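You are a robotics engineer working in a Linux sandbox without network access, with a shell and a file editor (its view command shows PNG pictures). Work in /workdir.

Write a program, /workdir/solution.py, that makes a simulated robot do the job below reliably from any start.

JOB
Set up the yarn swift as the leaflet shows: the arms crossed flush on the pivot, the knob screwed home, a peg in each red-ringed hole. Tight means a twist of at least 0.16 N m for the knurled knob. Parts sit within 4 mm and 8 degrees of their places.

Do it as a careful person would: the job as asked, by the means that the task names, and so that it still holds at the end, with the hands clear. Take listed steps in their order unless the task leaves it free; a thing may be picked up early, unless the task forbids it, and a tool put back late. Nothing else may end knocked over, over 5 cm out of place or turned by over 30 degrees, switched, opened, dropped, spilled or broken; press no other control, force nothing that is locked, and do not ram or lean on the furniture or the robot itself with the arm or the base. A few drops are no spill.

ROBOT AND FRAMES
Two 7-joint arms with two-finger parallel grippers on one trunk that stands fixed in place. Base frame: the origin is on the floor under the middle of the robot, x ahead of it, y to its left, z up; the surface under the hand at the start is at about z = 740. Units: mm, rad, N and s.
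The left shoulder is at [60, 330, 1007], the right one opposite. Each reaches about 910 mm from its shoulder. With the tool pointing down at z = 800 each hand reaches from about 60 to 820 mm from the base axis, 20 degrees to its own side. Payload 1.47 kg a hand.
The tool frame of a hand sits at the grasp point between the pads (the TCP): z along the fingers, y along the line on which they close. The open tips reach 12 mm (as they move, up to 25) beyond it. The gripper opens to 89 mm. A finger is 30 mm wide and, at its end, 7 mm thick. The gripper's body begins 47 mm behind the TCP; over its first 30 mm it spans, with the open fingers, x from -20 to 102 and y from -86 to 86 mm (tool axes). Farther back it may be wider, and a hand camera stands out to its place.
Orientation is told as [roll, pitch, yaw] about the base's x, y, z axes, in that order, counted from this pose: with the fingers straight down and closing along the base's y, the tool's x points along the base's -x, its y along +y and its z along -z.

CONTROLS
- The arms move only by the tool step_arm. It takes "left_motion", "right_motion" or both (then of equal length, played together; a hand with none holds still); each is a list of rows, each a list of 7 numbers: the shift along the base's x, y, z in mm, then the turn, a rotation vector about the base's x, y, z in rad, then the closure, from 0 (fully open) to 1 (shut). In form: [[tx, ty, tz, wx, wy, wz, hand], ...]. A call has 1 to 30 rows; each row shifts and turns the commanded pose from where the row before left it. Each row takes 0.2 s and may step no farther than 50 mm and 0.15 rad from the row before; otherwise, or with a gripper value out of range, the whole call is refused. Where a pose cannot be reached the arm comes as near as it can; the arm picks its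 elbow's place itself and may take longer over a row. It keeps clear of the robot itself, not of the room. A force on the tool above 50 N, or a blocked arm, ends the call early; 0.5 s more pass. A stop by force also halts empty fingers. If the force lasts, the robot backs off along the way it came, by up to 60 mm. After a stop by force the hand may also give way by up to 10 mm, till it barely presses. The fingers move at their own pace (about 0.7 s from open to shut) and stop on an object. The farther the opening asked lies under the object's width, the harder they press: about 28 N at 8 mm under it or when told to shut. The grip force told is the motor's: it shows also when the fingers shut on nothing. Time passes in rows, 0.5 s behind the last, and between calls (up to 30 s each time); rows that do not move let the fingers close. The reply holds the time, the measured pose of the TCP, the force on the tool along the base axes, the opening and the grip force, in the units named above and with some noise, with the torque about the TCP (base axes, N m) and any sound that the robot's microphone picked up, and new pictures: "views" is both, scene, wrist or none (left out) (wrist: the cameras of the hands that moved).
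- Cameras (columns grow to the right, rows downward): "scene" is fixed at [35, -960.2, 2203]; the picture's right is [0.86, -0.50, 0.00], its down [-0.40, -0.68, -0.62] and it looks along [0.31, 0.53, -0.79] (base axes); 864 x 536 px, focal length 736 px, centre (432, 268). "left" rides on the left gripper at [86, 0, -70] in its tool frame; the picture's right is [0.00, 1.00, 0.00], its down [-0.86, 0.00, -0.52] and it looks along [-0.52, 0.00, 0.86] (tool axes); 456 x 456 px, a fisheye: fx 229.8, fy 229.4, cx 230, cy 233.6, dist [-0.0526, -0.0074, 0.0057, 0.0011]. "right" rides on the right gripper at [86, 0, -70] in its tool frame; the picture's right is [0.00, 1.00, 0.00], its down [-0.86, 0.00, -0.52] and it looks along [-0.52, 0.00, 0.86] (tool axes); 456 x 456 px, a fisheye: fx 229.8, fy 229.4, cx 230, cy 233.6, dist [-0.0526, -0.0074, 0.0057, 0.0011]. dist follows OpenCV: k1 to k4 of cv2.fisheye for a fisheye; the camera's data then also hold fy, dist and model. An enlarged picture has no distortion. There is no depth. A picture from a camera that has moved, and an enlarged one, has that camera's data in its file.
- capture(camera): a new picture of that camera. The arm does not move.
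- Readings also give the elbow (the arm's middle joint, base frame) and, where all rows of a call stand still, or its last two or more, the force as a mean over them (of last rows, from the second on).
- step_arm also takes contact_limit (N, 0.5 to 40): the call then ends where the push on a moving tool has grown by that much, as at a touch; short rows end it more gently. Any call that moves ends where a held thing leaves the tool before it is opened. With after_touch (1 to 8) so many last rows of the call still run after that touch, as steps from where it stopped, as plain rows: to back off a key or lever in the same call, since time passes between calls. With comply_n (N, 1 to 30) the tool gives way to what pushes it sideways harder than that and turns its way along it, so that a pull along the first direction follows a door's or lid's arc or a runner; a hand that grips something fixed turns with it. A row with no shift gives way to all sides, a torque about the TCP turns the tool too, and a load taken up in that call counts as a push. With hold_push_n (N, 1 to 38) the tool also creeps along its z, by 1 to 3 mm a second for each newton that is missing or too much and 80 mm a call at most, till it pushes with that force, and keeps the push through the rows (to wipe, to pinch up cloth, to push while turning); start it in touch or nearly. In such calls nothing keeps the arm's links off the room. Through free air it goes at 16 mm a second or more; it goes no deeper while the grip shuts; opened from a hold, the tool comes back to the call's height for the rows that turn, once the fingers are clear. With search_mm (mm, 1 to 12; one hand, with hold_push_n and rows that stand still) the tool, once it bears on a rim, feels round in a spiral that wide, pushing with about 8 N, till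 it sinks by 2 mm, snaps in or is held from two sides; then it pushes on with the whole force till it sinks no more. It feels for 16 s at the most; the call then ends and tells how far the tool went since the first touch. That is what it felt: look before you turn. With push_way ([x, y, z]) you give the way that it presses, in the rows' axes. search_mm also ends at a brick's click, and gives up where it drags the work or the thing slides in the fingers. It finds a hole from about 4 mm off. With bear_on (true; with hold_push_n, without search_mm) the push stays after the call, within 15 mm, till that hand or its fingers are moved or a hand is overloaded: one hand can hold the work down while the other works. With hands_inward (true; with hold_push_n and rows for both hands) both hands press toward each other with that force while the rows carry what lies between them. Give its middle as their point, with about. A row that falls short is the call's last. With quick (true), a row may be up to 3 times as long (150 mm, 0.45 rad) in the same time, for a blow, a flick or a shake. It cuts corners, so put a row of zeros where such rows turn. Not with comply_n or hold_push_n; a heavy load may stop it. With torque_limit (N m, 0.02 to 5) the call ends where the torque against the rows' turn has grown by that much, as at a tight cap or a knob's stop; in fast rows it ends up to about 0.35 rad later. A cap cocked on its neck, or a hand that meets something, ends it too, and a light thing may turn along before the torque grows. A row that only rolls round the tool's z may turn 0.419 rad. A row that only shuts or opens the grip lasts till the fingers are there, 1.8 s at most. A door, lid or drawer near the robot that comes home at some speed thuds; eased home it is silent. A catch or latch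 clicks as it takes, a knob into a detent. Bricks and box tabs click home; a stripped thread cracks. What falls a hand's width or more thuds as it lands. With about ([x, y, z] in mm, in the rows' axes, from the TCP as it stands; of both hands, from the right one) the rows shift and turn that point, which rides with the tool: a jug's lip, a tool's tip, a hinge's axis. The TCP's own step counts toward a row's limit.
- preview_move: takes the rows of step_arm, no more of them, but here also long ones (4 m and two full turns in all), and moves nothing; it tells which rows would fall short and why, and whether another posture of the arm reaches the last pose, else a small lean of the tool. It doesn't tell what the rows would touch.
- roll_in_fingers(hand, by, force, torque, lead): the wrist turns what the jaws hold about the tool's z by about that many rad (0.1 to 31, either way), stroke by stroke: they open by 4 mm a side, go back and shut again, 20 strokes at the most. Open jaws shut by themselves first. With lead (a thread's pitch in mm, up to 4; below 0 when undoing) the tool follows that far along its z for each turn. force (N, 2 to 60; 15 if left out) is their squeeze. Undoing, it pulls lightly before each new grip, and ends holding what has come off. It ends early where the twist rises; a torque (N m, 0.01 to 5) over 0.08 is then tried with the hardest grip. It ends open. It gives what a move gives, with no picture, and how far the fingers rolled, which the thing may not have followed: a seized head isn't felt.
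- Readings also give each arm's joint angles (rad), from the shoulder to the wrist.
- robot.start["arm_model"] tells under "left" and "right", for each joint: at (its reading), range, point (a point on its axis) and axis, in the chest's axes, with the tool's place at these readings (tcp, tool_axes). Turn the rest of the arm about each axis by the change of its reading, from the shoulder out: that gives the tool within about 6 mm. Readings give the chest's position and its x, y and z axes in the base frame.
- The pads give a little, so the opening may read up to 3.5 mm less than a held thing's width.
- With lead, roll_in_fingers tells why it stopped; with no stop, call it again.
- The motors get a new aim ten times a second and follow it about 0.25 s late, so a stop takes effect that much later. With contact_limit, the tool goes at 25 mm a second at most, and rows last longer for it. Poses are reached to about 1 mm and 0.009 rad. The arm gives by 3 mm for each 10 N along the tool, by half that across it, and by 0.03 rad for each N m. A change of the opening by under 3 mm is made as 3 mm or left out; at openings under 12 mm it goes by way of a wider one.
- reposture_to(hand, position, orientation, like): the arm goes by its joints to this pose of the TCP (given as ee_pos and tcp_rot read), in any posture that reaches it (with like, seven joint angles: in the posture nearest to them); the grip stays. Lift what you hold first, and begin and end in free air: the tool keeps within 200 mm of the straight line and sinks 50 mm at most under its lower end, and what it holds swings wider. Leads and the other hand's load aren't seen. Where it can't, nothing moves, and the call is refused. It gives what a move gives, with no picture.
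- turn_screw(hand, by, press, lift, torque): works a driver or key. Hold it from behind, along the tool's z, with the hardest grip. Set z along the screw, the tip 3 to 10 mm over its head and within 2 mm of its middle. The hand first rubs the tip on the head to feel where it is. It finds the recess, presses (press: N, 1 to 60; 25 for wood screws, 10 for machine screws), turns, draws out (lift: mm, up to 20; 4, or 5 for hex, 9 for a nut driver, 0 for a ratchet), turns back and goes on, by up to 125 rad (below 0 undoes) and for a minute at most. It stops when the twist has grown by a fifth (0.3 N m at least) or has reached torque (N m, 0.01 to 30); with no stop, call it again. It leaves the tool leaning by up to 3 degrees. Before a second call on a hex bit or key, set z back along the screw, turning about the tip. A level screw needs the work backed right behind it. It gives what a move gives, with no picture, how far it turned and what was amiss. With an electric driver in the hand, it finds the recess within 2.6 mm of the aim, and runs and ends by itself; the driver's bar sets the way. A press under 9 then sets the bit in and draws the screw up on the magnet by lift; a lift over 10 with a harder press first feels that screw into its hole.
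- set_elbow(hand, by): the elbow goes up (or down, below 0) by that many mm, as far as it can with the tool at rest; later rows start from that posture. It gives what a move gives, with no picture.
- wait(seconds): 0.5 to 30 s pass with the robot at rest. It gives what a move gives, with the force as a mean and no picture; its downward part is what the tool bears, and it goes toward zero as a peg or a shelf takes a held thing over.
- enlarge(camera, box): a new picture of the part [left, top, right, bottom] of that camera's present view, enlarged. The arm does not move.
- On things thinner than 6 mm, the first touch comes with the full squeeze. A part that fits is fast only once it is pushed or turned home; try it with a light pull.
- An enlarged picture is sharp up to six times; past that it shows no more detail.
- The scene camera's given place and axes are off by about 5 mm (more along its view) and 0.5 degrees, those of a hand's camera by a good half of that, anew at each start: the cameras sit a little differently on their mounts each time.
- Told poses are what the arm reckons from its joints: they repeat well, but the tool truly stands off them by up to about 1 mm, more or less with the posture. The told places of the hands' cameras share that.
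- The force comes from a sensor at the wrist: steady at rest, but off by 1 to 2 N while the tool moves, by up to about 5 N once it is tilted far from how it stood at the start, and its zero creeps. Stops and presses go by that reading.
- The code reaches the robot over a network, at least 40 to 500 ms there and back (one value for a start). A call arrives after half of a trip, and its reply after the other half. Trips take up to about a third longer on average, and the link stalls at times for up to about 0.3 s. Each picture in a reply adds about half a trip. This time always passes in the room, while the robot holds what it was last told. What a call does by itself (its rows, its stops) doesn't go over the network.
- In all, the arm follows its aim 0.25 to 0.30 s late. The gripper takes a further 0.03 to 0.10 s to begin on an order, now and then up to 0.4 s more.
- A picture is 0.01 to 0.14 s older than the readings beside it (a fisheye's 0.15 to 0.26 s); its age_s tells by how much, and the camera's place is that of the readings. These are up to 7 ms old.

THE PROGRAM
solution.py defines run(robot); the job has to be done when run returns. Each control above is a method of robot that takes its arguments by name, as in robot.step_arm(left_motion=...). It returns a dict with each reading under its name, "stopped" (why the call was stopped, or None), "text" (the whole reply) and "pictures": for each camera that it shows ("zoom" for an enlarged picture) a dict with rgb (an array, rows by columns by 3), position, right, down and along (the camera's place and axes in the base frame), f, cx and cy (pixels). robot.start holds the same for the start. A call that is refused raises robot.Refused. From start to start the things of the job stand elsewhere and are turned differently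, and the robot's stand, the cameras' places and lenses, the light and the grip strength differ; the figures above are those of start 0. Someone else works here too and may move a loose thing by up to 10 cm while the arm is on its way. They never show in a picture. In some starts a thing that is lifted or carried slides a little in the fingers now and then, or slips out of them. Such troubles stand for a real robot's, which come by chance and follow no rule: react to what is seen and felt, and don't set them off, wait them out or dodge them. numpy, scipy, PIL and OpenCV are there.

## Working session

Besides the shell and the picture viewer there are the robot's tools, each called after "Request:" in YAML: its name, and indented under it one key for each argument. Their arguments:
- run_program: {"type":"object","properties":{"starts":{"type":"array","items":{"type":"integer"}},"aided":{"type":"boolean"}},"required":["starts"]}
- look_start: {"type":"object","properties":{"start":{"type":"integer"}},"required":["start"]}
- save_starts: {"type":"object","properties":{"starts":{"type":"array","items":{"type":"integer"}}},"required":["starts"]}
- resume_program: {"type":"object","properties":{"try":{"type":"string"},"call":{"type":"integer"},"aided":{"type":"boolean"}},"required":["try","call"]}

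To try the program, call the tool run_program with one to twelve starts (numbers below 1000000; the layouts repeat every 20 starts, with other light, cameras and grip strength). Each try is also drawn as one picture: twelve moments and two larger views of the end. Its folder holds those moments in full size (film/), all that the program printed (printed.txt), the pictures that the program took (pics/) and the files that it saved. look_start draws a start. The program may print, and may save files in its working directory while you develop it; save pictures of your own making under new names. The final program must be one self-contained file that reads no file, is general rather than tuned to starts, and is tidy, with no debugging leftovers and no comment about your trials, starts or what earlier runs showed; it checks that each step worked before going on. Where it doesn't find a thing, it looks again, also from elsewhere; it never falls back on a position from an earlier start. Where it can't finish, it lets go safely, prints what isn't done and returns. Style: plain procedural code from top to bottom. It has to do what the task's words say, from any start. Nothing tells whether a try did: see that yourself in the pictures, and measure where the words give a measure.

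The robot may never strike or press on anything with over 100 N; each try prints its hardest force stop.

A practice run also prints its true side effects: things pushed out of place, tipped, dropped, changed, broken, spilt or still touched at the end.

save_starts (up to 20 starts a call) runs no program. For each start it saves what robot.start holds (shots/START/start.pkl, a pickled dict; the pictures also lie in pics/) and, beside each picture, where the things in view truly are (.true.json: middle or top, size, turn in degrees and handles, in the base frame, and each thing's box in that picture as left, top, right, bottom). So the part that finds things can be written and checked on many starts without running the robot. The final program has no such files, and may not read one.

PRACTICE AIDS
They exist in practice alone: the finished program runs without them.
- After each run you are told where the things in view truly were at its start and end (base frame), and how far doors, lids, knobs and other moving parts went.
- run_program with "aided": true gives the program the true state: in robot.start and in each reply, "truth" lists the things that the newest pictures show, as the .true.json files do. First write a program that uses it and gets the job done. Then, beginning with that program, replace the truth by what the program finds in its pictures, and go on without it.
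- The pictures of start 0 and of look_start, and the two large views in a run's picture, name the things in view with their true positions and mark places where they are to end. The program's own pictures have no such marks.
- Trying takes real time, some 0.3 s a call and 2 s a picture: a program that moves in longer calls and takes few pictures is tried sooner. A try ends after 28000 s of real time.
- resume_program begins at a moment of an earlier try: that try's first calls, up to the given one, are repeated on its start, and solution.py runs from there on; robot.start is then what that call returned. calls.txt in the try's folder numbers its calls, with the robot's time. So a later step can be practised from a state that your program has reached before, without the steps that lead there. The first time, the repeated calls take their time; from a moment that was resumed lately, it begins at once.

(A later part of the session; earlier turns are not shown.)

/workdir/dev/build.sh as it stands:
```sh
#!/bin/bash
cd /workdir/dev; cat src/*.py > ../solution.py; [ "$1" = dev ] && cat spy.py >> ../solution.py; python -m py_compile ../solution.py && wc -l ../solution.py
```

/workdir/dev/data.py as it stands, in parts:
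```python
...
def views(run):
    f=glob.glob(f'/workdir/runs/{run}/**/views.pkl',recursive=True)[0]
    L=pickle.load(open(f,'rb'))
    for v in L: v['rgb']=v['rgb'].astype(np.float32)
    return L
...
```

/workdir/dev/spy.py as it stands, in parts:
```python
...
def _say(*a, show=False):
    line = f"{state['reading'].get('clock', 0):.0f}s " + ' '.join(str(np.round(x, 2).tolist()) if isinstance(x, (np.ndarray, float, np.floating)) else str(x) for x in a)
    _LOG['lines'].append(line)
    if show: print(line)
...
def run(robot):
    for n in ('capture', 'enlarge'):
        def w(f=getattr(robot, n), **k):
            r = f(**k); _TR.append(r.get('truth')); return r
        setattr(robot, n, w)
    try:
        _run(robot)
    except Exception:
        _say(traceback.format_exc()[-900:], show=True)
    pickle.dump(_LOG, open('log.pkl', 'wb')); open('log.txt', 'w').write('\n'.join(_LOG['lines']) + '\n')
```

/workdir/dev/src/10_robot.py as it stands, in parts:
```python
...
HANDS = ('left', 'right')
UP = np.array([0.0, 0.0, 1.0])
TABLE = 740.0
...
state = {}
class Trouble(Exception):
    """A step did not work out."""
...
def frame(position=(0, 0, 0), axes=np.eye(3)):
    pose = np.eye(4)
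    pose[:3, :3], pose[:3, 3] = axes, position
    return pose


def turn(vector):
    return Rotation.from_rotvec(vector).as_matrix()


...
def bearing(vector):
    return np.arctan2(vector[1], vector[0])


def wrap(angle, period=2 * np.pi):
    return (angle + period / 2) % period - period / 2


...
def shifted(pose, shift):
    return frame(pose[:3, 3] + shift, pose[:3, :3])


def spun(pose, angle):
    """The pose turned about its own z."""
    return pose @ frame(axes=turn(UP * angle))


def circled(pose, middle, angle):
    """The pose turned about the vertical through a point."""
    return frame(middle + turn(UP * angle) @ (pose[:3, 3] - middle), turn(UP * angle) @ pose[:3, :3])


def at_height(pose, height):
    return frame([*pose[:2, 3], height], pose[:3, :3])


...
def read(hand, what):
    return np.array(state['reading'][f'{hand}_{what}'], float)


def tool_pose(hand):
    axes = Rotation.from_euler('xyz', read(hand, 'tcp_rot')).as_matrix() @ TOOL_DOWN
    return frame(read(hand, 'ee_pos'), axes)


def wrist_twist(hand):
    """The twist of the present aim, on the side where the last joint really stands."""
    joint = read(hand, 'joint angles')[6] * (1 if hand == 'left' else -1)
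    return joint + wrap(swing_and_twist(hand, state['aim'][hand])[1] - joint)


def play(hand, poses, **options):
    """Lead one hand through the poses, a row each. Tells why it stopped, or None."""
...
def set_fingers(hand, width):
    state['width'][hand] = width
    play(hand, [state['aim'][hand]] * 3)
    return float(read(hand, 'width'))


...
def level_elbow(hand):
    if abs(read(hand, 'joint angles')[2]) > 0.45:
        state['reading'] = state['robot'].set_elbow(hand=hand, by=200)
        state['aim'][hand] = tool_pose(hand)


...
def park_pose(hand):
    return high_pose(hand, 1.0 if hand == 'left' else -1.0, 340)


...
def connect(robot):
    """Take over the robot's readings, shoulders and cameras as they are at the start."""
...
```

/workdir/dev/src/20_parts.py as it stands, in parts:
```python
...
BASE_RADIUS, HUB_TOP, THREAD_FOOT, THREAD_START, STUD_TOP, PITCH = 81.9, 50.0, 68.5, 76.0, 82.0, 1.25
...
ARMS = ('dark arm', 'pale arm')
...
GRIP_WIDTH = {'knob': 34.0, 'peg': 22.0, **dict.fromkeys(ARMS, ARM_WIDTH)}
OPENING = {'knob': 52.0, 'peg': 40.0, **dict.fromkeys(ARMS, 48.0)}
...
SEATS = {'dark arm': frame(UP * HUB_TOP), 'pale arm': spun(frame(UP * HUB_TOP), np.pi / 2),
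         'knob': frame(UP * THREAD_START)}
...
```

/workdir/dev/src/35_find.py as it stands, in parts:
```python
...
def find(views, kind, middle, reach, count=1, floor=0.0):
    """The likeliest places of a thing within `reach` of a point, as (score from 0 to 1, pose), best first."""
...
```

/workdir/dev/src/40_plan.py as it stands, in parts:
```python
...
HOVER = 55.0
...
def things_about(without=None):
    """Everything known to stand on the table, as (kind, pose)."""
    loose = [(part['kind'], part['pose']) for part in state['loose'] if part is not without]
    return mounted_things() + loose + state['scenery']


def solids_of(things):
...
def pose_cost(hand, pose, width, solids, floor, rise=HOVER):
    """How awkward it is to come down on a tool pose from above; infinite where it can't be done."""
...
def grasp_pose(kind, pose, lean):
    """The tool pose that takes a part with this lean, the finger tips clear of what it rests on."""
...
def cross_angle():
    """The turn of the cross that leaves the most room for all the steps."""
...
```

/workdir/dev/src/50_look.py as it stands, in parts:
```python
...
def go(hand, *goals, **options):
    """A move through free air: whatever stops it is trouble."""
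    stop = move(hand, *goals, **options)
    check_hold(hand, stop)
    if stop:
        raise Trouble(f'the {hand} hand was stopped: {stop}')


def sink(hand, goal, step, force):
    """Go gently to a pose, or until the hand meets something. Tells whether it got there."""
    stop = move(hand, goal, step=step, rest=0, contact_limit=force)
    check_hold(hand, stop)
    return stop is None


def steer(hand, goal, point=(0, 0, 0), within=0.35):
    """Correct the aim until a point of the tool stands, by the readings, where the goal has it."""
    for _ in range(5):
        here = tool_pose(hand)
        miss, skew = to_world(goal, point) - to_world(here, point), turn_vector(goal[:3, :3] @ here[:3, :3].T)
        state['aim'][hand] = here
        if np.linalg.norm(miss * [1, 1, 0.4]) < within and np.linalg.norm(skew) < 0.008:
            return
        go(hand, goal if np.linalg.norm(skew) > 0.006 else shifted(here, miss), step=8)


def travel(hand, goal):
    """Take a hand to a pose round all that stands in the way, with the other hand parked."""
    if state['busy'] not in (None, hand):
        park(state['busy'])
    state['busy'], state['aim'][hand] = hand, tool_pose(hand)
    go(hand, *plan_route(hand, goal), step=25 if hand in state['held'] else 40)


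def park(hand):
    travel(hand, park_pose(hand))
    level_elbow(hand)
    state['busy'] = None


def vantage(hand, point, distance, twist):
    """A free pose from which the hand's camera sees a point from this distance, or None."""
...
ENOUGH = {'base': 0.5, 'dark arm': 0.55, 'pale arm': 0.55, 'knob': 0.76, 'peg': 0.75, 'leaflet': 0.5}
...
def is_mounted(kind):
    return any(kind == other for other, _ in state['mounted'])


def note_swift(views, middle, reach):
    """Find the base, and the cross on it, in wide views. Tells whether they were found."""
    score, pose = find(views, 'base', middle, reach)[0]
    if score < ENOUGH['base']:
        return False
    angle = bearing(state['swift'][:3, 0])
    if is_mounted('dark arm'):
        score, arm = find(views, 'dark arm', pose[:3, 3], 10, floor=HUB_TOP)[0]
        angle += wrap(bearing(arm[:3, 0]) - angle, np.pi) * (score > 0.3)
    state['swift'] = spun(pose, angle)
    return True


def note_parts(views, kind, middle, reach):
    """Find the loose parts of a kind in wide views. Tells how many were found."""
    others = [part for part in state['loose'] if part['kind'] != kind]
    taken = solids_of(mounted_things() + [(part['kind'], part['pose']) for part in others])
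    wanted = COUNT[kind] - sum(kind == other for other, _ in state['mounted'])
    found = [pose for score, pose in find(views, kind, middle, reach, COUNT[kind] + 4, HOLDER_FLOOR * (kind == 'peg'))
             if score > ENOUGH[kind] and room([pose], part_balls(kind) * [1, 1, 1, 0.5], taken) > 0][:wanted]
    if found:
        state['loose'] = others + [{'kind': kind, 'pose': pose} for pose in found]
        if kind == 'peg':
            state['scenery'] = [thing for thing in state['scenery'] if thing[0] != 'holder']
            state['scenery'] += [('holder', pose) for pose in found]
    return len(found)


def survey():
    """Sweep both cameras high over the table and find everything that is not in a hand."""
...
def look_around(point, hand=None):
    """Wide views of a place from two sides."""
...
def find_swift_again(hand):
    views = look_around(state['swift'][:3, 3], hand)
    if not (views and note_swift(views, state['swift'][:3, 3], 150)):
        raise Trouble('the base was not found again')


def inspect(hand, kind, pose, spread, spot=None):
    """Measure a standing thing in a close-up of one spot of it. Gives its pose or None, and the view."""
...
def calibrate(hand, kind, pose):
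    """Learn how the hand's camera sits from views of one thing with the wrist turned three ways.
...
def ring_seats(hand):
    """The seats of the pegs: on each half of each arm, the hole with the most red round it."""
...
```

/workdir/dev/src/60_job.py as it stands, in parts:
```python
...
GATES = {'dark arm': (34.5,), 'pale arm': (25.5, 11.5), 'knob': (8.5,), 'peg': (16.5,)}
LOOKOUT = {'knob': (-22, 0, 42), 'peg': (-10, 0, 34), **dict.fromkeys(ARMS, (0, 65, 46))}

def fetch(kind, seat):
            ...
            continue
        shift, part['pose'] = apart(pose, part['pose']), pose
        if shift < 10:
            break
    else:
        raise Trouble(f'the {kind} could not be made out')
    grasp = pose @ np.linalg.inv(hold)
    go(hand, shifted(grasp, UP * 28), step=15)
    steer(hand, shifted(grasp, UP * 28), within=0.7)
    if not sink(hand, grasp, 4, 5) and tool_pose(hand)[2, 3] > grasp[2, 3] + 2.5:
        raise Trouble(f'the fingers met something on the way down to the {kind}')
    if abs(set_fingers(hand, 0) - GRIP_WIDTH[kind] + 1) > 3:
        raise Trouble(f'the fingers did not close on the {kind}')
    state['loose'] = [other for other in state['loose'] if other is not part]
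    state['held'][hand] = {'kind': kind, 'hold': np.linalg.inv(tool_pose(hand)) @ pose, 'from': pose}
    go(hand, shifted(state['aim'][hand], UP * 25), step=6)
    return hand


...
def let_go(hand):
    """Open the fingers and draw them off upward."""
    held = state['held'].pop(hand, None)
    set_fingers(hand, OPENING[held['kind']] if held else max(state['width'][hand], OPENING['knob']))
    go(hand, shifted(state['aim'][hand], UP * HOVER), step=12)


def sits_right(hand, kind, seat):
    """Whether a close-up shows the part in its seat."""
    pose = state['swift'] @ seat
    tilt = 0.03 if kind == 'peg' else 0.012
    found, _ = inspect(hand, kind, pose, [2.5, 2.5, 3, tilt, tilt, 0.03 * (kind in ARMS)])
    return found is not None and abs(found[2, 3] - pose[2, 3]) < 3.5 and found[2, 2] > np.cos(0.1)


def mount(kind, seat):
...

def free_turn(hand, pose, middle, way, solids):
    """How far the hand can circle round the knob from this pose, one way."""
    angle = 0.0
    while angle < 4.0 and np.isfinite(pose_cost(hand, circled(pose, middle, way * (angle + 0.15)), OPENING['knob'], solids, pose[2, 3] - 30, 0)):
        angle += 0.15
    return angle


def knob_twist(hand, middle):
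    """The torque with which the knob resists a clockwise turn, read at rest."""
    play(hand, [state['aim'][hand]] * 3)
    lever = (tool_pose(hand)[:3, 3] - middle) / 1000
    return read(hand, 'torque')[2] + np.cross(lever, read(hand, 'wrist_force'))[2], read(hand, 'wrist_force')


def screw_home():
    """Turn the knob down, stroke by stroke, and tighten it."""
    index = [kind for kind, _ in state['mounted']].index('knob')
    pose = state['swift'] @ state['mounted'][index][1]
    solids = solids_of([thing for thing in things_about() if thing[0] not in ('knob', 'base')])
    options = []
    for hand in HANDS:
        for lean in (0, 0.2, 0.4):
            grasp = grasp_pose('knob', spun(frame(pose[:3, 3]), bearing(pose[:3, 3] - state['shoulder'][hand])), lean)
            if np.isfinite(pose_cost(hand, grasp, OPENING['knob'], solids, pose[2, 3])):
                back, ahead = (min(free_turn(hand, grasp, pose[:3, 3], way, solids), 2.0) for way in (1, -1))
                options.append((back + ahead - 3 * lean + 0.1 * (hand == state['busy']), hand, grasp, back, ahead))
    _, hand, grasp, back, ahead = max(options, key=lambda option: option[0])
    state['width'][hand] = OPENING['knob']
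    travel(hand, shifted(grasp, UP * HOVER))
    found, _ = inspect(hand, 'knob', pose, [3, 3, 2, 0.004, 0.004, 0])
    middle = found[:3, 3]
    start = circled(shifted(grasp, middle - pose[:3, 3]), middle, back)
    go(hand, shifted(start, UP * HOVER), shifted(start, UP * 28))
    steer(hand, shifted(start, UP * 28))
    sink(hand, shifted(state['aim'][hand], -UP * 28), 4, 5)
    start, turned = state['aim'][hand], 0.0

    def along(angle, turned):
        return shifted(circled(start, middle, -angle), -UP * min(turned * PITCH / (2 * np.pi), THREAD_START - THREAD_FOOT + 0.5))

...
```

```bash
cd /workdir && cut -c1-170 runs/016_start1/log.txt; ls runs/016_start1; cat runs/016_start1/printed.txt | tail -5
```

```text
49s  find base views to 10 [(0.96, 608, -11)]
49s  find dark arm views to 10 [(0.96, 632, 199), (0.31, 674, 811), (0.31, 479, -218), (0.29, 509, 781), (0.27, 941, 154)]
49s  find pale arm views to 10 [(0.96, 701, 301), (0.39, 863, 478), (0.36, 626, 721), (0.32, 578, 121), (0.31, 746, 601)]
49s  find knob views to 10 [(0.95, 710, -272), (0.68, 857, 316), (0.64, 545, 283), (0.63, 617, 835), (0.55, 665, 832)]
49s  find peg views to 10 [(1.0, 473, -218), (1.0, 629, -221), (1.0, 578, -221), (1.0, 524, -221), (0.54, 725, 808)]
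49s  find leaflet views to 10 [(0.82, 872, -17), (0.72, 845, 646), (0.36, 863, 250)]
61s  fit 0 base  0.86 d [-2.12, -5.75, 0.34] [0.14, 0.07, 0.0] at [605.82, -16.62, 740.34]
65s  fit 1 base  0.89 d [0.99, -0.67, 0.15] [-0.03, -0.1, 0.0] at [606.9, -17.32, 740.49]
69s  fit 2 base  0.87 d [-0.1, -1.11, 0.35] [-0.22, -0.04, 0.0] at [606.84, -18.62, 740.84]
69s calibrate right base True [-0.03, 0.45, 0.94]
83s  fit 3 base  0.88 d [0.35, 2.41, 1.19] [0.13, 0.15, 0.0] at [606.49, -15.31, 741.19]
88s  fit 4 base  0.86 d [1.64, -2.0, 0.33] [0.02, -0.16, 0.0] at [608.28, -17.29, 741.51]
92s  fit 5 base  0.91 d [-1.25, -1.75, 0.11] [-0.2, -0.19, 0.0] at [607.19, -19.21, 741.61]
92s calibrate left base True [1.06, 0.49, 1.98]
92s cross 127.5
100s  fit 6 dark arm  0.95 d [-0.57, -2.28, -0.45] [0.08, 0.09, 0.1] at [631.4, 196.75, 739.55]
108s  steer [0.15, 0.07, -0.07]
114s fetched dark arm left w 32.1 lean -0.0 twist 0.25
116s  fit 7 dark arm held 0.95 d [0.21, -0.07, -0.23] [-0.11, -0.11, 0.01] at [658.32, 22.17, 835.36]
116s  fit 8 base  0.91 d [-0.28, 0.41, -0.46] [-0.21, -0.0, 0.0] at [606.72, -17.72, 739.54]
129s  steer [-0.19, 0.04, 0.14]
137s  lower True at [-0.18, -0.37, 0.04] F [-1.0, 1.1, 4.0]
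142s  fit 9 dark arm  0.91 d [-0.01, 0.84, -0.6] [-0.13, -0.19, -0.3] at [606.06, -18.17, 789.4]
142s sits dark arm True
147s  fit 10 pale arm  0.93 d [-1.8, -3.97, -0.36] [-0.0, -0.05, -1.11] at [699.71, 296.85, 739.64]
149s  steer [-0.1, 0.67, 0.25]
155s fetched pale arm left w 32.1 lean 0.0 twist 0.16
160s  fit 11 pale arm held 0.85 d [0.28, -0.53, -0.24] [-0.1, -0.27, -0.07] at [568.04, 34.5, 835.35]
160s  fit 12 dark arm  0.87 d [0.0, 0.12, 0.02] [-0.05, -0.03, -0.2] at [606.64, -17.77, 790.02]
172s  steer [-0.08, 0.72, 0.24]
177s  steer [-0.28, -0.18, -0.16]
180s  lower True at [-0.16, -0.45, -0.53] F [-0.6, 0.2, 0.1]
184s  fit 13 pale arm  0.93 d [0.14, 0.17, -0.37] [-0.41, -0.01, -0.07] at [606.56, -17.85, 789.63]
184s sits pale arm True
196s  fit 14 knob  0.77 d [0.81, 1.22, 0.34] [-0.03, -0.13, -0.0] at [711.34, -271.37, 740.34]
201s  steer [0.01, 0.53, -0.55]
207s fetched knob right w 33.3 lean 0.01 twist -0.61
211s  fit 15 knob held 0.81 d [0.1, 0.2, 0.17] [0.22, -0.1, 0.0] at [586.27, -26.62, 857.81]
211s  fit 16 base  0.87 d [0.77, 0.2, 0.13] [-0.04, 0.05, 0.0] at [606.09, -17.25, 740.13]
217s  steer [-0.24, 0.11, -0.52]
220s  stop right stopped in row 9 (right hand): the force on the tool changed by as muc [606.3, -17.7, 843.5]
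220s  lower True at [0.18, -0.34, 0.48] F [0.1, -0.7, 0.4]
224s  fit 17 knob  0.73 d [-0.16, -0.27, 0.61] [-0.21, -0.07, 0.0] at [606.43, -17.17, 816.62]
224s sits knob True
226s  fit 18 knob  0.73 d [-0.33, -0.09, 0.86] [-0.08, 0.02, -0.0] at [606.38, -17.45, 816.86]
239s  steer [0.22, 0.55, -0.17]
444s  stop right stopped in row 19 (right hand): the torque grew by the amount asked; t [606.5, -17.3, 843.8]
461s  fit 19 knob  0.73 d [-0.11, -0.07, 0.67] [-0.09, 0.16, 0.0] at [606.25, -17.32, 809.17]
461s sits knob True
469s  find base views to 12 [(0.55, 606, -11)]
469s  find dark arm views to 12 [(0.88, 606, -17)]
482s  fit 20 peg  0.89 d [-1.12, -2.82, -0.67] [0.13, 0.17, -0.0] at [471.01, -220.2, 746.33]
484s  steer [0.33, -0.05, -0.54]
490s fetched peg left w 21.6 lean 0.19 twist 0.72
496s  fit 21 peg held 0.88 d [0.35, -1.24, 0.58] [0.94, -0.15, 0.0] at [699.36, 69.12, 829.52]
496s  fit 22 pale arm  0.94 d [3.67, 3.23, -0.52] [0.17, 0.14, 1.16] at [606.55, -18.01, 789.2]
505s  steer [0.13, -0.11, 0.24]
510s  stop left stopped in row 18 (left hand): the force on the tool changed by as muc [702.5, 58.6, 902.3]
510s  lower True at [0.07, 0.14, -1.37] F [-0.2, -0.2, 1.7]
514s  fit 23 peg  0.9 d [0.78, 0.17, -0.14] [-0.05, 0.23, -0.0] at [703.6, 55.36, 794.86]
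514s sits peg True
524s  fit 24 peg  0.87 d [-1.66, -1.27, -0.06] [0.0, -0.1, 0.0] at [627.48, -222.26, 746.94]
529s  steer [-0.18, -0.33, 0.5]
536s fetched peg right w 21.6 lean 0.0 twist -0.19
540s  fit 25 peg held 0.89 d [-0.33, 0.21, 0.25] [-0.01, -0.02, 0.0] at [523.33, 72.8, 829.29]
540s  fit 26 dark arm  0.87 d [1.0, 0.06, 0.07] [-0.4, -0.16, -0.56] at [605.2, -17.9, 789.72]
552s  steer [-0.23, 0.64, 0.12]
556s  stop right stopped in row 18 (right hand): the force on the tool changed by as mu [532.5, 80.5, 901.8]
556s  lower True at [-0.15, 0.51, -2.18] F [0.6, 0.4, 1.4]
560s  fit 27 peg  0.89 d [0.02, -2.78, 0.14] [-0.16, -0.08, 0.0] at [534.91, 82.2, 795.14]
560s sits peg True
564s  fit 28 peg  0.87 d [-2.77, -0.35, -0.21] [0.04, -0.08, 0.0] at [575.34, -221.3, 746.79]
567s  steer [0.21, 0.37, -0.46]
573s fetched peg right w 21.6 lean 0.0 twist -0.21
575s  fit 29 peg held 0.84 d [-0.42, 0.44, 0.13] [-0.19, -0.07, 0.0] at [669.06, -120.64, 829.22]
575s  fit 30 dark arm  0.92 d [0.63, -0.15, 0.06] [-0.53, -0.24, -1.12] at [607.17, -15.41, 790.58]
587s  steer [0.33, 0.71, -0.04]
591s  lower True at [0.94, 0.57, -2.34] F [-0.1, -0.1, 3.2]
595s  fit 31 peg  0.86 d [-1.25, -1.4, 0.14] [-0.31, -0.01, 0.0] at [680.52, -114.2, 795.14]
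595s sits peg True
598s  fit 32 peg  0.85 d [-0.91, 0.74, 0.12] [0.07, 0.0, 0.0] at [522.91, -220.43, 747.12]
601s  steer [0.26, 0.25, -0.28]
607s fetched peg right w 21.6 lean 0.0 twist 0.03
610s  fit 33 peg held 0.86 d [-0.05, 0.48, -0.21] [-0.38, -0.09, -0.0] at [501.47, -77.48, 828.62]
610s  fit 34 pale arm  0.93 d [1.84, 4.08, 0.19] [0.22, 0.01, 1.09] at [606.96, -17.53, 790.2]
622s  steer [-0.4, 0.25, 0.02]
626s  stop right stopped in row 18 (right hand): the force on the tool changed by as mu [508.8, -90.5, 903.4]
626s  lower True at [-0.23, 0.29, -1.68] F [0.1, 0.3, 1.4]
630s  fit 35 peg  0.9 d [-0.67, -0.59, -0.31] [0.06, -0.01, 0.0] at [509.38, -89.65, 794.69]
630s sits peg True
calls.txt
film
film.png
log.pkl
log.txt
pics
printed.txt
solution.py
tight (np.float64(0.18027179826729053), array([-4.9, -3.9, 10.9]))
tight (np.float64(0.21078921845465382), array([-5.2, -4.3, 10.8]))
tight (np.float64(0.22078921845465382), array([-5.2, -4.3, 10.7]))
tight (np.float64(0.261170534899647), array([-4.6, -3.7, 10.6]))
True
```

View /workdir/runs/016_start1/film.png

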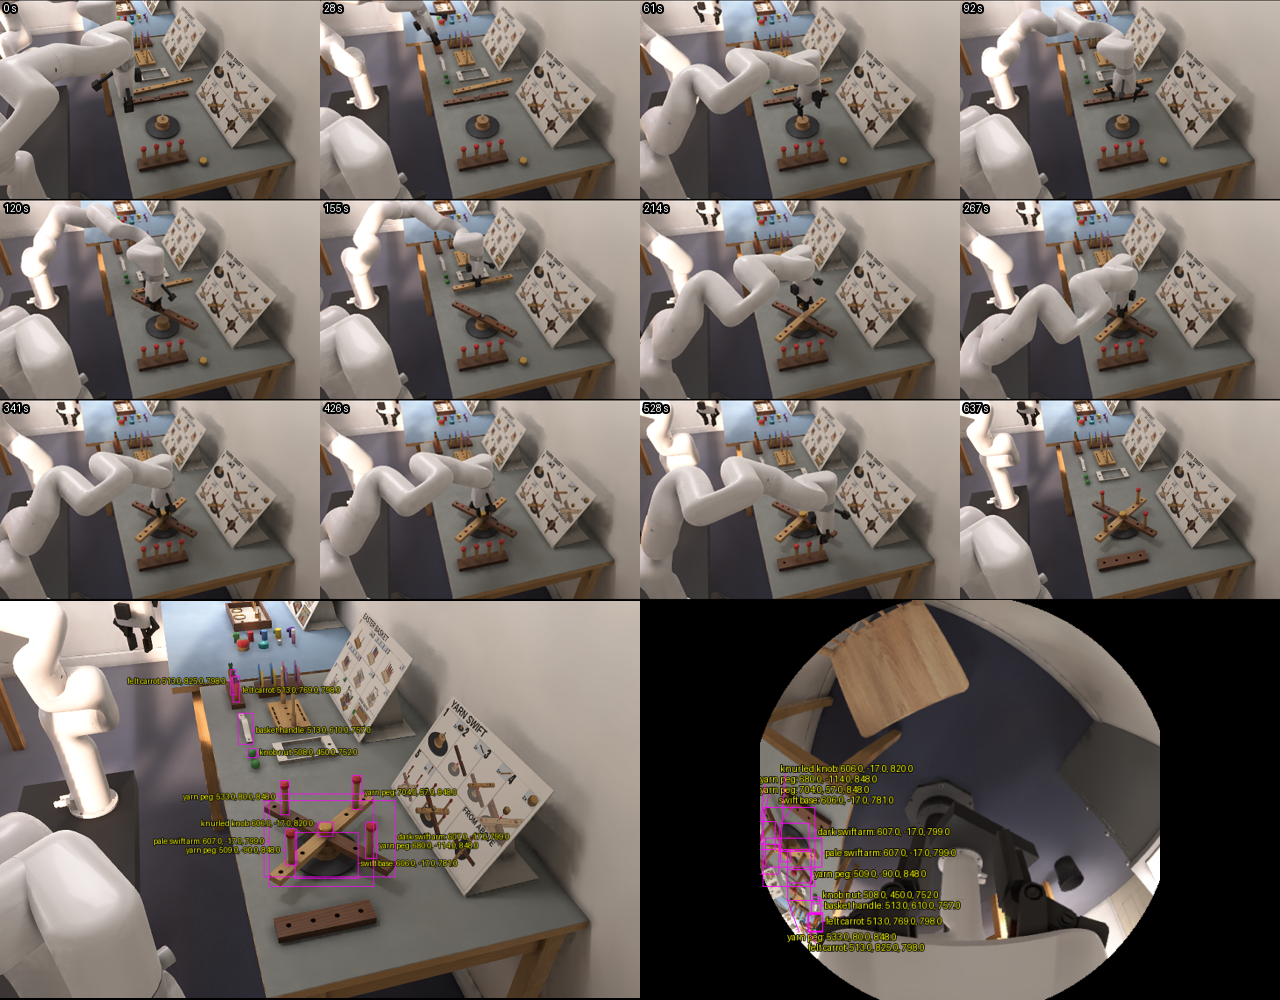

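```bash
cd /workdir && cp -r dev/src dev/src_v1 && sed -n '100,135p' runs/016_start1/calls.txt | cut -c1-220; ls -la --time-style=full-iso runs/016_start1 runs/015_start1 | cut -c30-
```

```text
100 213.6 s step_arm
101 216.0 s step_arm
102 217.3 s step_arm
103 220.2 s step_arm
104 222.0 s step_arm
105 224.2 s step_arm
106 224.6 s enlarge
107 226.5 s step_arm
108 226.9 s enlarge
109 232.0 s step_arm
110 233.4 s step_arm
111 234.8 s step_arm
112 236.1 s step_arm
113 237.5 s step_arm
114 238.9 s step_arm
115 241.4 s step_arm
116 242.9 s step_arm
117 244.9 s step_arm
118 253.5 s step_arm
119 255.1 s step_arm
120 256.9 s step_arm
121 263.7 s step_arm
122 265.2 s step_arm
123 267.0 s step_arm
124 275.6 s step_arm
125 277.2 s step_arm
126 279.7 s step_arm
127 286.5 s step_arm
128 288.0 s step_arm
129 289.8 s step_arm
130 297.6 s step_arm
131 299.1 s step_arm
132 301.7 s step_arm
133 308.4 s step_arm
134 310.1 s step_arm
135 311.8 s step_arm


4096 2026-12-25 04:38:08.245942730 +0000 .
4096 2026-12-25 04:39:13.961945502 +0000 ..
 545 1970-01-01 00:00:00.000000000 +0000 calls.txt
4096 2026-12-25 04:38:08.229942730 +0000 film
8772 1970-01-01 00:00:00.000000000 +0000 film.png
4096 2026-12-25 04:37:57.187857456 +0000 pics
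1902 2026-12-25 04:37:57.193942264 +0000 printed.txt
7639 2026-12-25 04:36:40.513854454 +0000 solution.py



 4096 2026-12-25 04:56:21.005988821 +0000 .
 4096 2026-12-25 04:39:13.961945502 +0000 ..
 5516 1970-01-01 00:00:00.000000000 +0000 calls.txt
 4096 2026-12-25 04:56:20.873988816 +0000 film
94611 1970-01-01 00:00:00.000000000 +0000 film.png
00408 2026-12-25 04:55:50.997987555 +0000 log.pkl
 6237 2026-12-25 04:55:51.002564297 +0000 log.txt
 4096 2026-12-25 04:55:44.623053224 +0000 pics
 1185 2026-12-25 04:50:45.605974675 +0000 printed.txt
59363 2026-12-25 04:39:13.972833056 +0000 solution.py
```

```bash
cd /workdir && python - <<'EOF'
p='dev/src/60_job.py'; s=open(p).read()
head=s[:s.index("def free_turn")]
head=head.replace("go(hand, shifted(state['aim'][hand], UP * 25), step=6)","go(hand, shifted(state['aim'][hand], UP * (45 if kind in ARMS else 25)), step=8)")
head=head.replace("steer(hand, shifted(grasp, UP * 28), within=0.7)","steer(hand, shifted(grasp, UP * 28), within=0.9)")
tail='''def free_turn(hand, pose, middle, way, solids):
    """How far the hand can circle round the knob from this pose, one way."""
    angle = 0.0
    while angle < 2.2 and np.isfinite(pose_cost(hand, circled(pose, middle, way * (angle + 0.15)), OPENING['knob'], solids, middle[2], 0)):
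        angle += 0.15
    return angle


def knob_stroke(middle):
    """The hand and grasp with the longest stroke round the knob, and how far it can turn back and ahead."""
    solids = solids_of([thing for thing in things_about() if thing[0] not in ('knob', 'base')])
    options = []
    for hand in HANDS:
        for lean in (0, 0.2, 0.4, 0.6):
            grasp = grasp_pose('knob', spun(frame(middle), bearing(middle - state['shoulder'][hand])), lean)
            if np.isfinite(pose_cost(hand, grasp, OPENING['knob'], solids, middle[2])):
                back, ahead = (free_turn(hand, grasp, middle, way, solids) for way in (1, -1))
                options.append((back + ahead - 3 * lean + 0.2 * (hand == state['busy']), hand, grasp, back, ahead))
    if not options:
        raise Trouble('the knob is out of reach')
    return max(options, key=lambda option: option[0])[1:]


def knob_twist(hand, middle):
    """The torque with which the knob resists a clockwise turn."""
    lever = (tool_pose(hand)[:3, 3] - middle) / 1000
    return read(hand, 'torque')[2] + np.cross(lever, read(hand, 'wrist_force'))[2]


def circle_knob(hand, middle, angle, pace, **options):
    """Circle the hand round the knob by an angle. Tells why it stopped, or None."""
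    start, count = state['aim'][hand], int(np.ceil(abs(angle) / pace))
    return play(hand, [circled(start, middle, angle * (row + 1) / count) for row in range(count)], **options)


def grip_knob(hand):
    if abs(set_fingers(hand, 0) - GRIP_WIDTH['knob'] + 1) > 3:
        raise Trouble('the fingers did not close on the knob')


def screw_home():
    """Turn the knob down stroke by stroke until it bears on the arms, then tighten it."""
    seat = (state['swift'] @ KNOB_HOME)[:3, 3] + UP * 2
    hand, grasp, back, ahead = knob_stroke(seat)
    state['width'][hand] = OPENING['knob']
    travel(hand, shifted(grasp, UP * HOVER))
    found, _ = inspect(hand, 'knob', frame(seat + UP * 2), [3, 3, 4, 0.004, 0.004, 0])
    if found is None:
        raise Trouble('the knob was not seen on its stud')
    middle = np.array([*found[:2, 3], seat[2]])
    start = circled(shifted(grasp, middle - seat), middle, back)
    go(hand, shifted(start, UP * HOVER), shifted(start, UP * 35))
    steer(hand, shifted(start, UP * 35))
    if not sink(hand, shifted(state['aim'][hand], -UP * 35), 4, 5):
        raise Trouble('the fingers met something on the way down to the knob')
    start, span = state['aim'][hand], back + ahead
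    upright = start[2, 2] < -0.999
    axis, pace = (start[:3, 3], 0.28) if upright else (middle, 0.13)
    for _ in range(int(10 * 2 * np.pi / span)):
        grip_knob(hand)
        stop = circle_knob(hand, axis, -span, pace, torque_limit=0.08)
        set_fingers(hand, 44)
        angle = wrap(bearing(start[:3, 0]) - bearing(state['aim'][hand][:3, 0]) - span / 2) + span / 2
        circle_knob(hand, axis, angle, 1.4 * pace if upright else pace)
        if stop and tighten(hand, middle, start, span):
            break
    else:
        raise Trouble('the knob would not get tight')
    let_go(hand)
    if not sits_right(hand, 'knob', KNOB_HOME):
        raise Trouble('the knob is not down on the arms')
    state['tight'] = True


def tighten(hand, middle, start, span):
    """Turn the knob on in small steps. Tells whether its twist reached the mark."""
    steer(hand, start, within=0.6)
    zero, twists = knob_twist(hand, middle), [0.0]
    grip_knob(hand)
    while twists[-1] < TIGHT and 0.06 * len(twists) < min(span, 1.0):
        play(hand, [circled(state['aim'][hand], middle, -0.06)] * 2)
        twists.append(knob_twist(hand, middle) - zero)
    print('twists', np.round(twists, 2))
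    set_fingers(hand, 44)
    if min(twists[-2:]) > 0.185 or twists[-1] >= TIGHT:
        return True
    circle_knob(hand, middle, 0.06 * (len(twists) - 1), 0.13)
    return False


def prepare():
    for hand in HANDS:
        aside = park_pose(hand)
        go(hand, at_height(state['aim'][hand], aside[2, 3]), circled(aside, aside[:3, 3], np.clip(wrist_twist(hand), -2, 2)), aside)
        level_elbow(hand)
    survey()
    for hand in HANDS[::-1]:
        for _ in range(2):
            if vantage(hand, state['swift'][:3, 3] + UP * HUB_TOP, 165, 1.0) is None or hand in state['calibrated']:
                break
            pose = calibrate(hand, 'base', state['swift'])
            if pose is None:
                find_swift_again(hand)
            else:
                state['swift'] = frame([*pose[:2, 3], TABLE])
    state['swift'] = frame(state['swift'][:3, 3], turn(UP * cross_angle()))


def run(robot):
    connect(robot)
    state.update(swift=frame([0, 0, -TABLE]), mounted=[('base', np.eye(4))], loose=[], scenery=[], rings={},
                 busy=None, calibrated=set())
    prepare()
    for kind in ARMS + ('knob',):
        mount(kind, SEATS[kind])
    screw_home()
    seats = ring_seats(state['busy'])
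    holder = np.mean([part['pose'][:3, 3] for part in state['loose']], 0)
    for seat in sorted(seats, key=lambda seat: -np.linalg.norm((state['swift'] @ seat)[:3, 3] - holder)):
        mount('peg', seat)
    park(state['busy'])
'''
head=head.replace("LOOKOUT = {","TIGHT, KNOB_HOME = 0.22, frame(UP * THREAD_FOOT)\nLOOKOUT = {")
open(p,'w').write(head+tail)
p='dev/src/50_look.py'; s=open(p).read()
old=s[s.index("def note_swift"):s.index("def note_parts")]
new='''def note_swift(views, middle, reach):
    """Find the base, or the cross on it, in wide views. Tells whether it was found."""
    kind, floor = ('dark arm', HUB_TOP) if is_mounted('dark arm') else ('base', 0.0)
    score, pose = find(views, kind, middle, reach, floor=floor)[0]
    if score < ENOUGH[kind]:
        return False
    angle = bearing(state['swift'][:3, 0])
    angle += wrap(bearing(pose[:3, 0]) - angle, np.pi) * (kind != 'base')
    state['swift'] = frame([*pose[:2, 3], TABLE], turn(UP * angle))
    return True


'''
s=s.replace(old,new).replace("""def steer(hand, goal, point=(0, 0, 0), within=0.35):
    \"\"\"Correct the aim until a point of the tool stands, by the readings, where the goal has it.\"\"\"
    for _ in range(5):""","""def steer(hand, goal, point=(0, 0, 0), within=0.35):
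    \"\"\"Correct the aim until a point of the tool stands, by the readings, where the goal has it.\"\"\"
    for attempt in range(6):""").replace("if np.linalg.norm(miss * [1, 1, 0.4]) < within and","if np.linalg.norm(miss * [1, 1, 0.4]) < within + 0.08 * attempt and")
open(p,'w').write(s)
p='dev/spy.py'; s=open(p).read()
s=s.replace("""        _say(traceback.format_exc()[-900:], show=True)
""","""        _say(traceback.format_exc()[-300:], show=True); _say(traceback.format_exc()[-1500:])
        if state.get('dropped') is not None: _say('dropped at', state['dropped'], show=True); look_around(state['dropped'])
""")
open(p,'w').write(s)
EOF
dev/build.sh dev
```

```text
1273 ../solution.py
```

Request:
run_program:
  starts: [0,2,3,9]

```text
start 0: the program ran to its end; ended at 437 s after 238 calls; force stops 0; side effects: none; picture: runs/017_start0/film.png
truly, at the start (base frame, mm): swift base middle [557.0, -120.0, 781.0], turned 3.0 degrees; dark swift arm middle [579.0, 132.0, 749.0], turned -173.0 degrees; pale swift arm middle [622.0, 231.0, 749.0], turned 1.0 degrees; yarn peg middle [430.0, -342.0, 800.0], turned -88.0 degrees; yarn peg middle [481.0, -341.0, 800.0], turned -88.0 degrees; yarn peg middle [533.0, -339.0, 800.0], turned -88.0 degrees; yarn peg middle [585.0, -337.0, 800.0], turned -88.0 degrees; knurled knob middle [695.0, -364.0, 751.0], turned 166.0 degrees; peg holder middle [507.0, -340.0, 750.0], turned -88.0 degrees; knob nut middle [408.0, 338.0, 752.0], turned -90.0 degrees
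truly, at the end (base frame, mm): swift base middle [556.0, -121.0, 781.0], turned 3.0 degrees; dark swift arm middle [557.0, -121.0, 799.0], turned -136.0 degrees; pale swift arm middle [556.0, -120.0, 799.0], turned -45.0 degrees; yarn peg middle [469.0, -205.0, 848.0], turned -133.0 degrees; yarn peg middle [642.0, -208.0, 848.0], turned -42.0 degrees; yarn peg middle [471.0, -34.0, 848.0], turned -40.0 degrees; yarn peg middle [644.0, -36.0, 848.0], turned -102.0 degrees; knurled knob middle [556.0, -121.0, 820.0], turned -110.0 degrees; felt carrot middle [413.0, 719.0, 798.0], turned -90.0 degrees; felt carrot middle [413.0, 775.0, 798.0], turned -90.0 degrees; basket handle middle [413.0, 560.0, 757.0], turned -90.0 degrees; carrot holder middle [413.0, 775.0, 750.0], turned -90.0 degrees; knob nut middle [408.0, 400.0, 752.0], turned -90.0 degrees; yellow picket middle [512.0, 774.0, 791.0], turned -90.0 degrees; yellow picket middle [556.0, 774.0, 791.0], turned -90.0 degrees; basket base middle [563.0, 585.0, 816.0], turned -90.0 degrees
twists [0.   0.14 0.18 0.2  0.26]

start 2: the program ran to its end; ended at 457 s after 232 calls; force stops 0; side effects: none; picture: runs/017_start2/film.png
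truly, at the start (base frame, mm): swift base middle [461.0, -2.0, 781.0], turned 8.0 degrees; dark swift arm middle [530.0, 259.0, 749.0], turned -176.0 degrees; pale swift arm middle [497.0, 163.0, 749.0], turned 11.0 degrees; yarn peg middle [314.0, -159.0, 800.0], turned -125.0 degrees; yarn peg middle [356.0, -189.0, 800.0], turned -125.0 degrees; yarn peg middle [399.0, -219.0, 800.0], turned -125.0 degrees; yarn peg middle [441.0, -249.0, 800.0], turned -125.0 degrees; knurled knob middle [645.0, -211.0, 751.0], turned -24.0 degrees; peg holder middle [377.0, -204.0, 750.0], turned -125.0 degrees; leaflet middle [827.0, -12.0, 873.0], turned -89.0 degrees; knob nut middle [358.0, 438.0, 752.0], turned -90.0 degrees
truly, at the end (base frame, mm): swift base middle [360.0, -3.0, 781.0], turned -6.0 degrees; dark swift arm middle [360.0, -2.0, 799.0], turned 96.0 degrees; pale swift arm middle [360.0, -2.0, 799.0], turned -175.0 degrees; yarn peg middle [348.0, 119.0, 848.0], turned -161.0 degrees; yarn peg middle [356.0, -190.0, 800.0], turned -145.0 degrees; yarn peg middle [481.0, 8.0, 848.0], turned -52.0 degrees; yarn peg middle [239.0, -13.0, 848.0], turned -2.0 degrees; knurled knob middle [360.0, -3.0, 820.0], turned -11.0 degrees; peg holder middle [377.0, -205.0, 750.0], turned -125.0 degrees; felt carrot middle [363.0, 819.0, 798.0], turned -90.0 degrees; leaflet middle [827.0, -12.0, 873.0], turned -89.0 degrees; felt carrot middle [363.0, 875.0, 798.0], turned -90.0 degrees; basket base middle [513.0, 685.0, 816.0], turned -90.0 degrees; carrot holder middle [363.0, 875.0, 750.0], turned -90.0 degrees; yellow picket middle [462.0, 874.0, 791.0], turned -90.0 degrees; basket hoop middle [518.0, 480.0, 747.0], turned 0.0 degrees
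twists [0.   0.2  0.22 0.24]
457s TROUBLE in fetch no loose peg was found
457s unt('peg', seat)
    ~~~~~^^^^^^^^^^^^^
  File "solution.py", line 1096, in mount
    hand = fetch(kind, seat)
  File "solution.py", line 1241, in g
    r = f(*a, **k)
  File "solution.py", line 980, in fetch
    raise Trouble(f'no loose {kind} was found')
<run_path>.Trouble: no loose peg was found

start 3: the program ran to its end; ended at 450 s after 242 calls; force stops 0; side effects: none; picture: runs/017_start3/film.png
truly, at the start (base frame, mm): swift base middle [337.0, 72.0, 781.0], turned 126.0 degrees; dark swift arm middle [471.0, 244.0, 749.0], turned -2.0 degrees; pale swift arm middle [473.0, 342.0, 749.0], turned -9.0 degrees; yarn peg middle [343.0, -200.0, 800.0], turned -79.0 degrees; yarn peg middle [394.0, -190.0, 800.0], turned -79.0 degrees; yarn peg middle [445.0, -180.0, 800.0], turned -79.0 degrees; yarn peg middle [497.0, -170.0, 800.0], turned -79.0 degrees; knurled knob middle [583.0, -85.0, 751.0], turned -77.0 degrees; peg holder middle [420.0, -185.0, 750.0], turned -79.0 degrees; knob nut middle [358.0, 438.0, 752.0], turned -90.0 degrees; basket hoop middle [518.0, 480.0, 747.0], turned 0.0 degrees; knob nut middle [358.0, 500.0, 752.0], turned -90.0 degrees; leaflet middle [747.0, -21.0, 873.0], turned -87.0 degrees
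truly, at the end (base frame, mm): swift base middle [337.0, 72.0, 781.0], turned 126.0 degrees; dark swift arm middle [336.0, 72.0, 799.0], turned 59.0 degrees; pale swift arm middle [336.0, 72.0, 799.0], turned -30.0 degrees; yarn peg middle [442.0, 11.0, 848.0], turned -42.0 degrees; yarn peg middle [274.0, -33.0, 848.0], turned -112.0 degrees; yarn peg middle [399.0, 177.0, 848.0], turned -155.0 degrees; yarn peg middle [230.0, 132.0, 848.0], turned -69.0 degrees; knurled knob middle [337.0, 72.0, 820.0], turned -69.0 degrees; basket handle middle [363.0, 660.0, 757.0], turned -90.0 degrees; knob nut middle [358.0, 500.0, 752.0], turned -90.0 degrees; felt carrot middle [363.0, 819.0, 798.0], turned -90.0 degrees; knob nut middle [358.0, 438.0, 752.0], turned -90.0 degrees; felt carrot middle [363.0, 875.0, 798.0], turned -90.0 degrees; basket base middle [513.0, 685.0, 816.0], turned -90.0 degrees; carrot holder middle [363.0, 875.0, 750.0], turned -90.0 degrees; yellow picket middle [462.0, 874.0, 791.0], turned -90.0 degrees
twists [0.   0.2  0.21 0.27]

start 9: the program ran to its end; ended at 479 s after 243 calls; force stops 0; side effects: none; picture: runs/017_start9/film.png
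truly, at the start (base frame, mm): swift base middle [541.0, -70.0, 781.0], turned -153.0 degrees; dark swift arm middle [480.0, 116.0, 749.0], turned -5.0 degrees; pale swift arm middle [644.0, 290.0, 749.0], turned 1.0 degrees; yarn peg middle [429.0, -281.0, 800.0], turned -81.0 degrees; yarn peg middle [480.0, -273.0, 800.0], turned -81.0 degrees; yarn peg middle [532.0, -265.0, 800.0], turned -81.0 degrees; yarn peg middle [583.0, -258.0, 800.0], turned -81.0 degrees; knurled knob middle [348.0, -174.0, 751.0], turned 86.0 degrees; peg holder middle [506.0, -269.0, 750.0], turned -81.0 degrees; knob nut middle [358.0, 388.0, 752.0], turned -90.0 degrees; basket hoop middle [518.0, 430.0, 747.0], turned 0.0 degrees; knob nut middle [358.0, 450.0, 752.0], turned -90.0 degrees
truly, at the end (base frame, mm): swift base middle [541.0, -71.0, 781.0], turned -153.0 degrees; dark swift arm middle [542.0, -71.0, 799.0], turned 46.0 degrees; pale swift arm middle [542.0, -71.0, 799.0], turned -44.0 degrees; yarn peg middle [458.0, -158.0, 848.0], turned 172.0 degrees; yarn peg middle [630.0, -155.0, 848.0], turned -58.0 degrees; yarn peg middle [454.0, 13.0, 848.0], turned -77.0 degrees; yarn peg middle [627.0, 17.0, 848.0], turned -143.0 degrees; knurled knob middle [541.0, -71.0, 820.0], turned -133.0 degrees; basket handle middle [363.0, 610.0, 757.0], turned -90.0 degrees; knob nut middle [358.0, 450.0, 752.0], turned -90.0 degrees; basket base middle [513.0, 635.0, 816.0], turned -90.0 degrees
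twists [0.   0.12 0.16 0.19 0.22 0.27]
```

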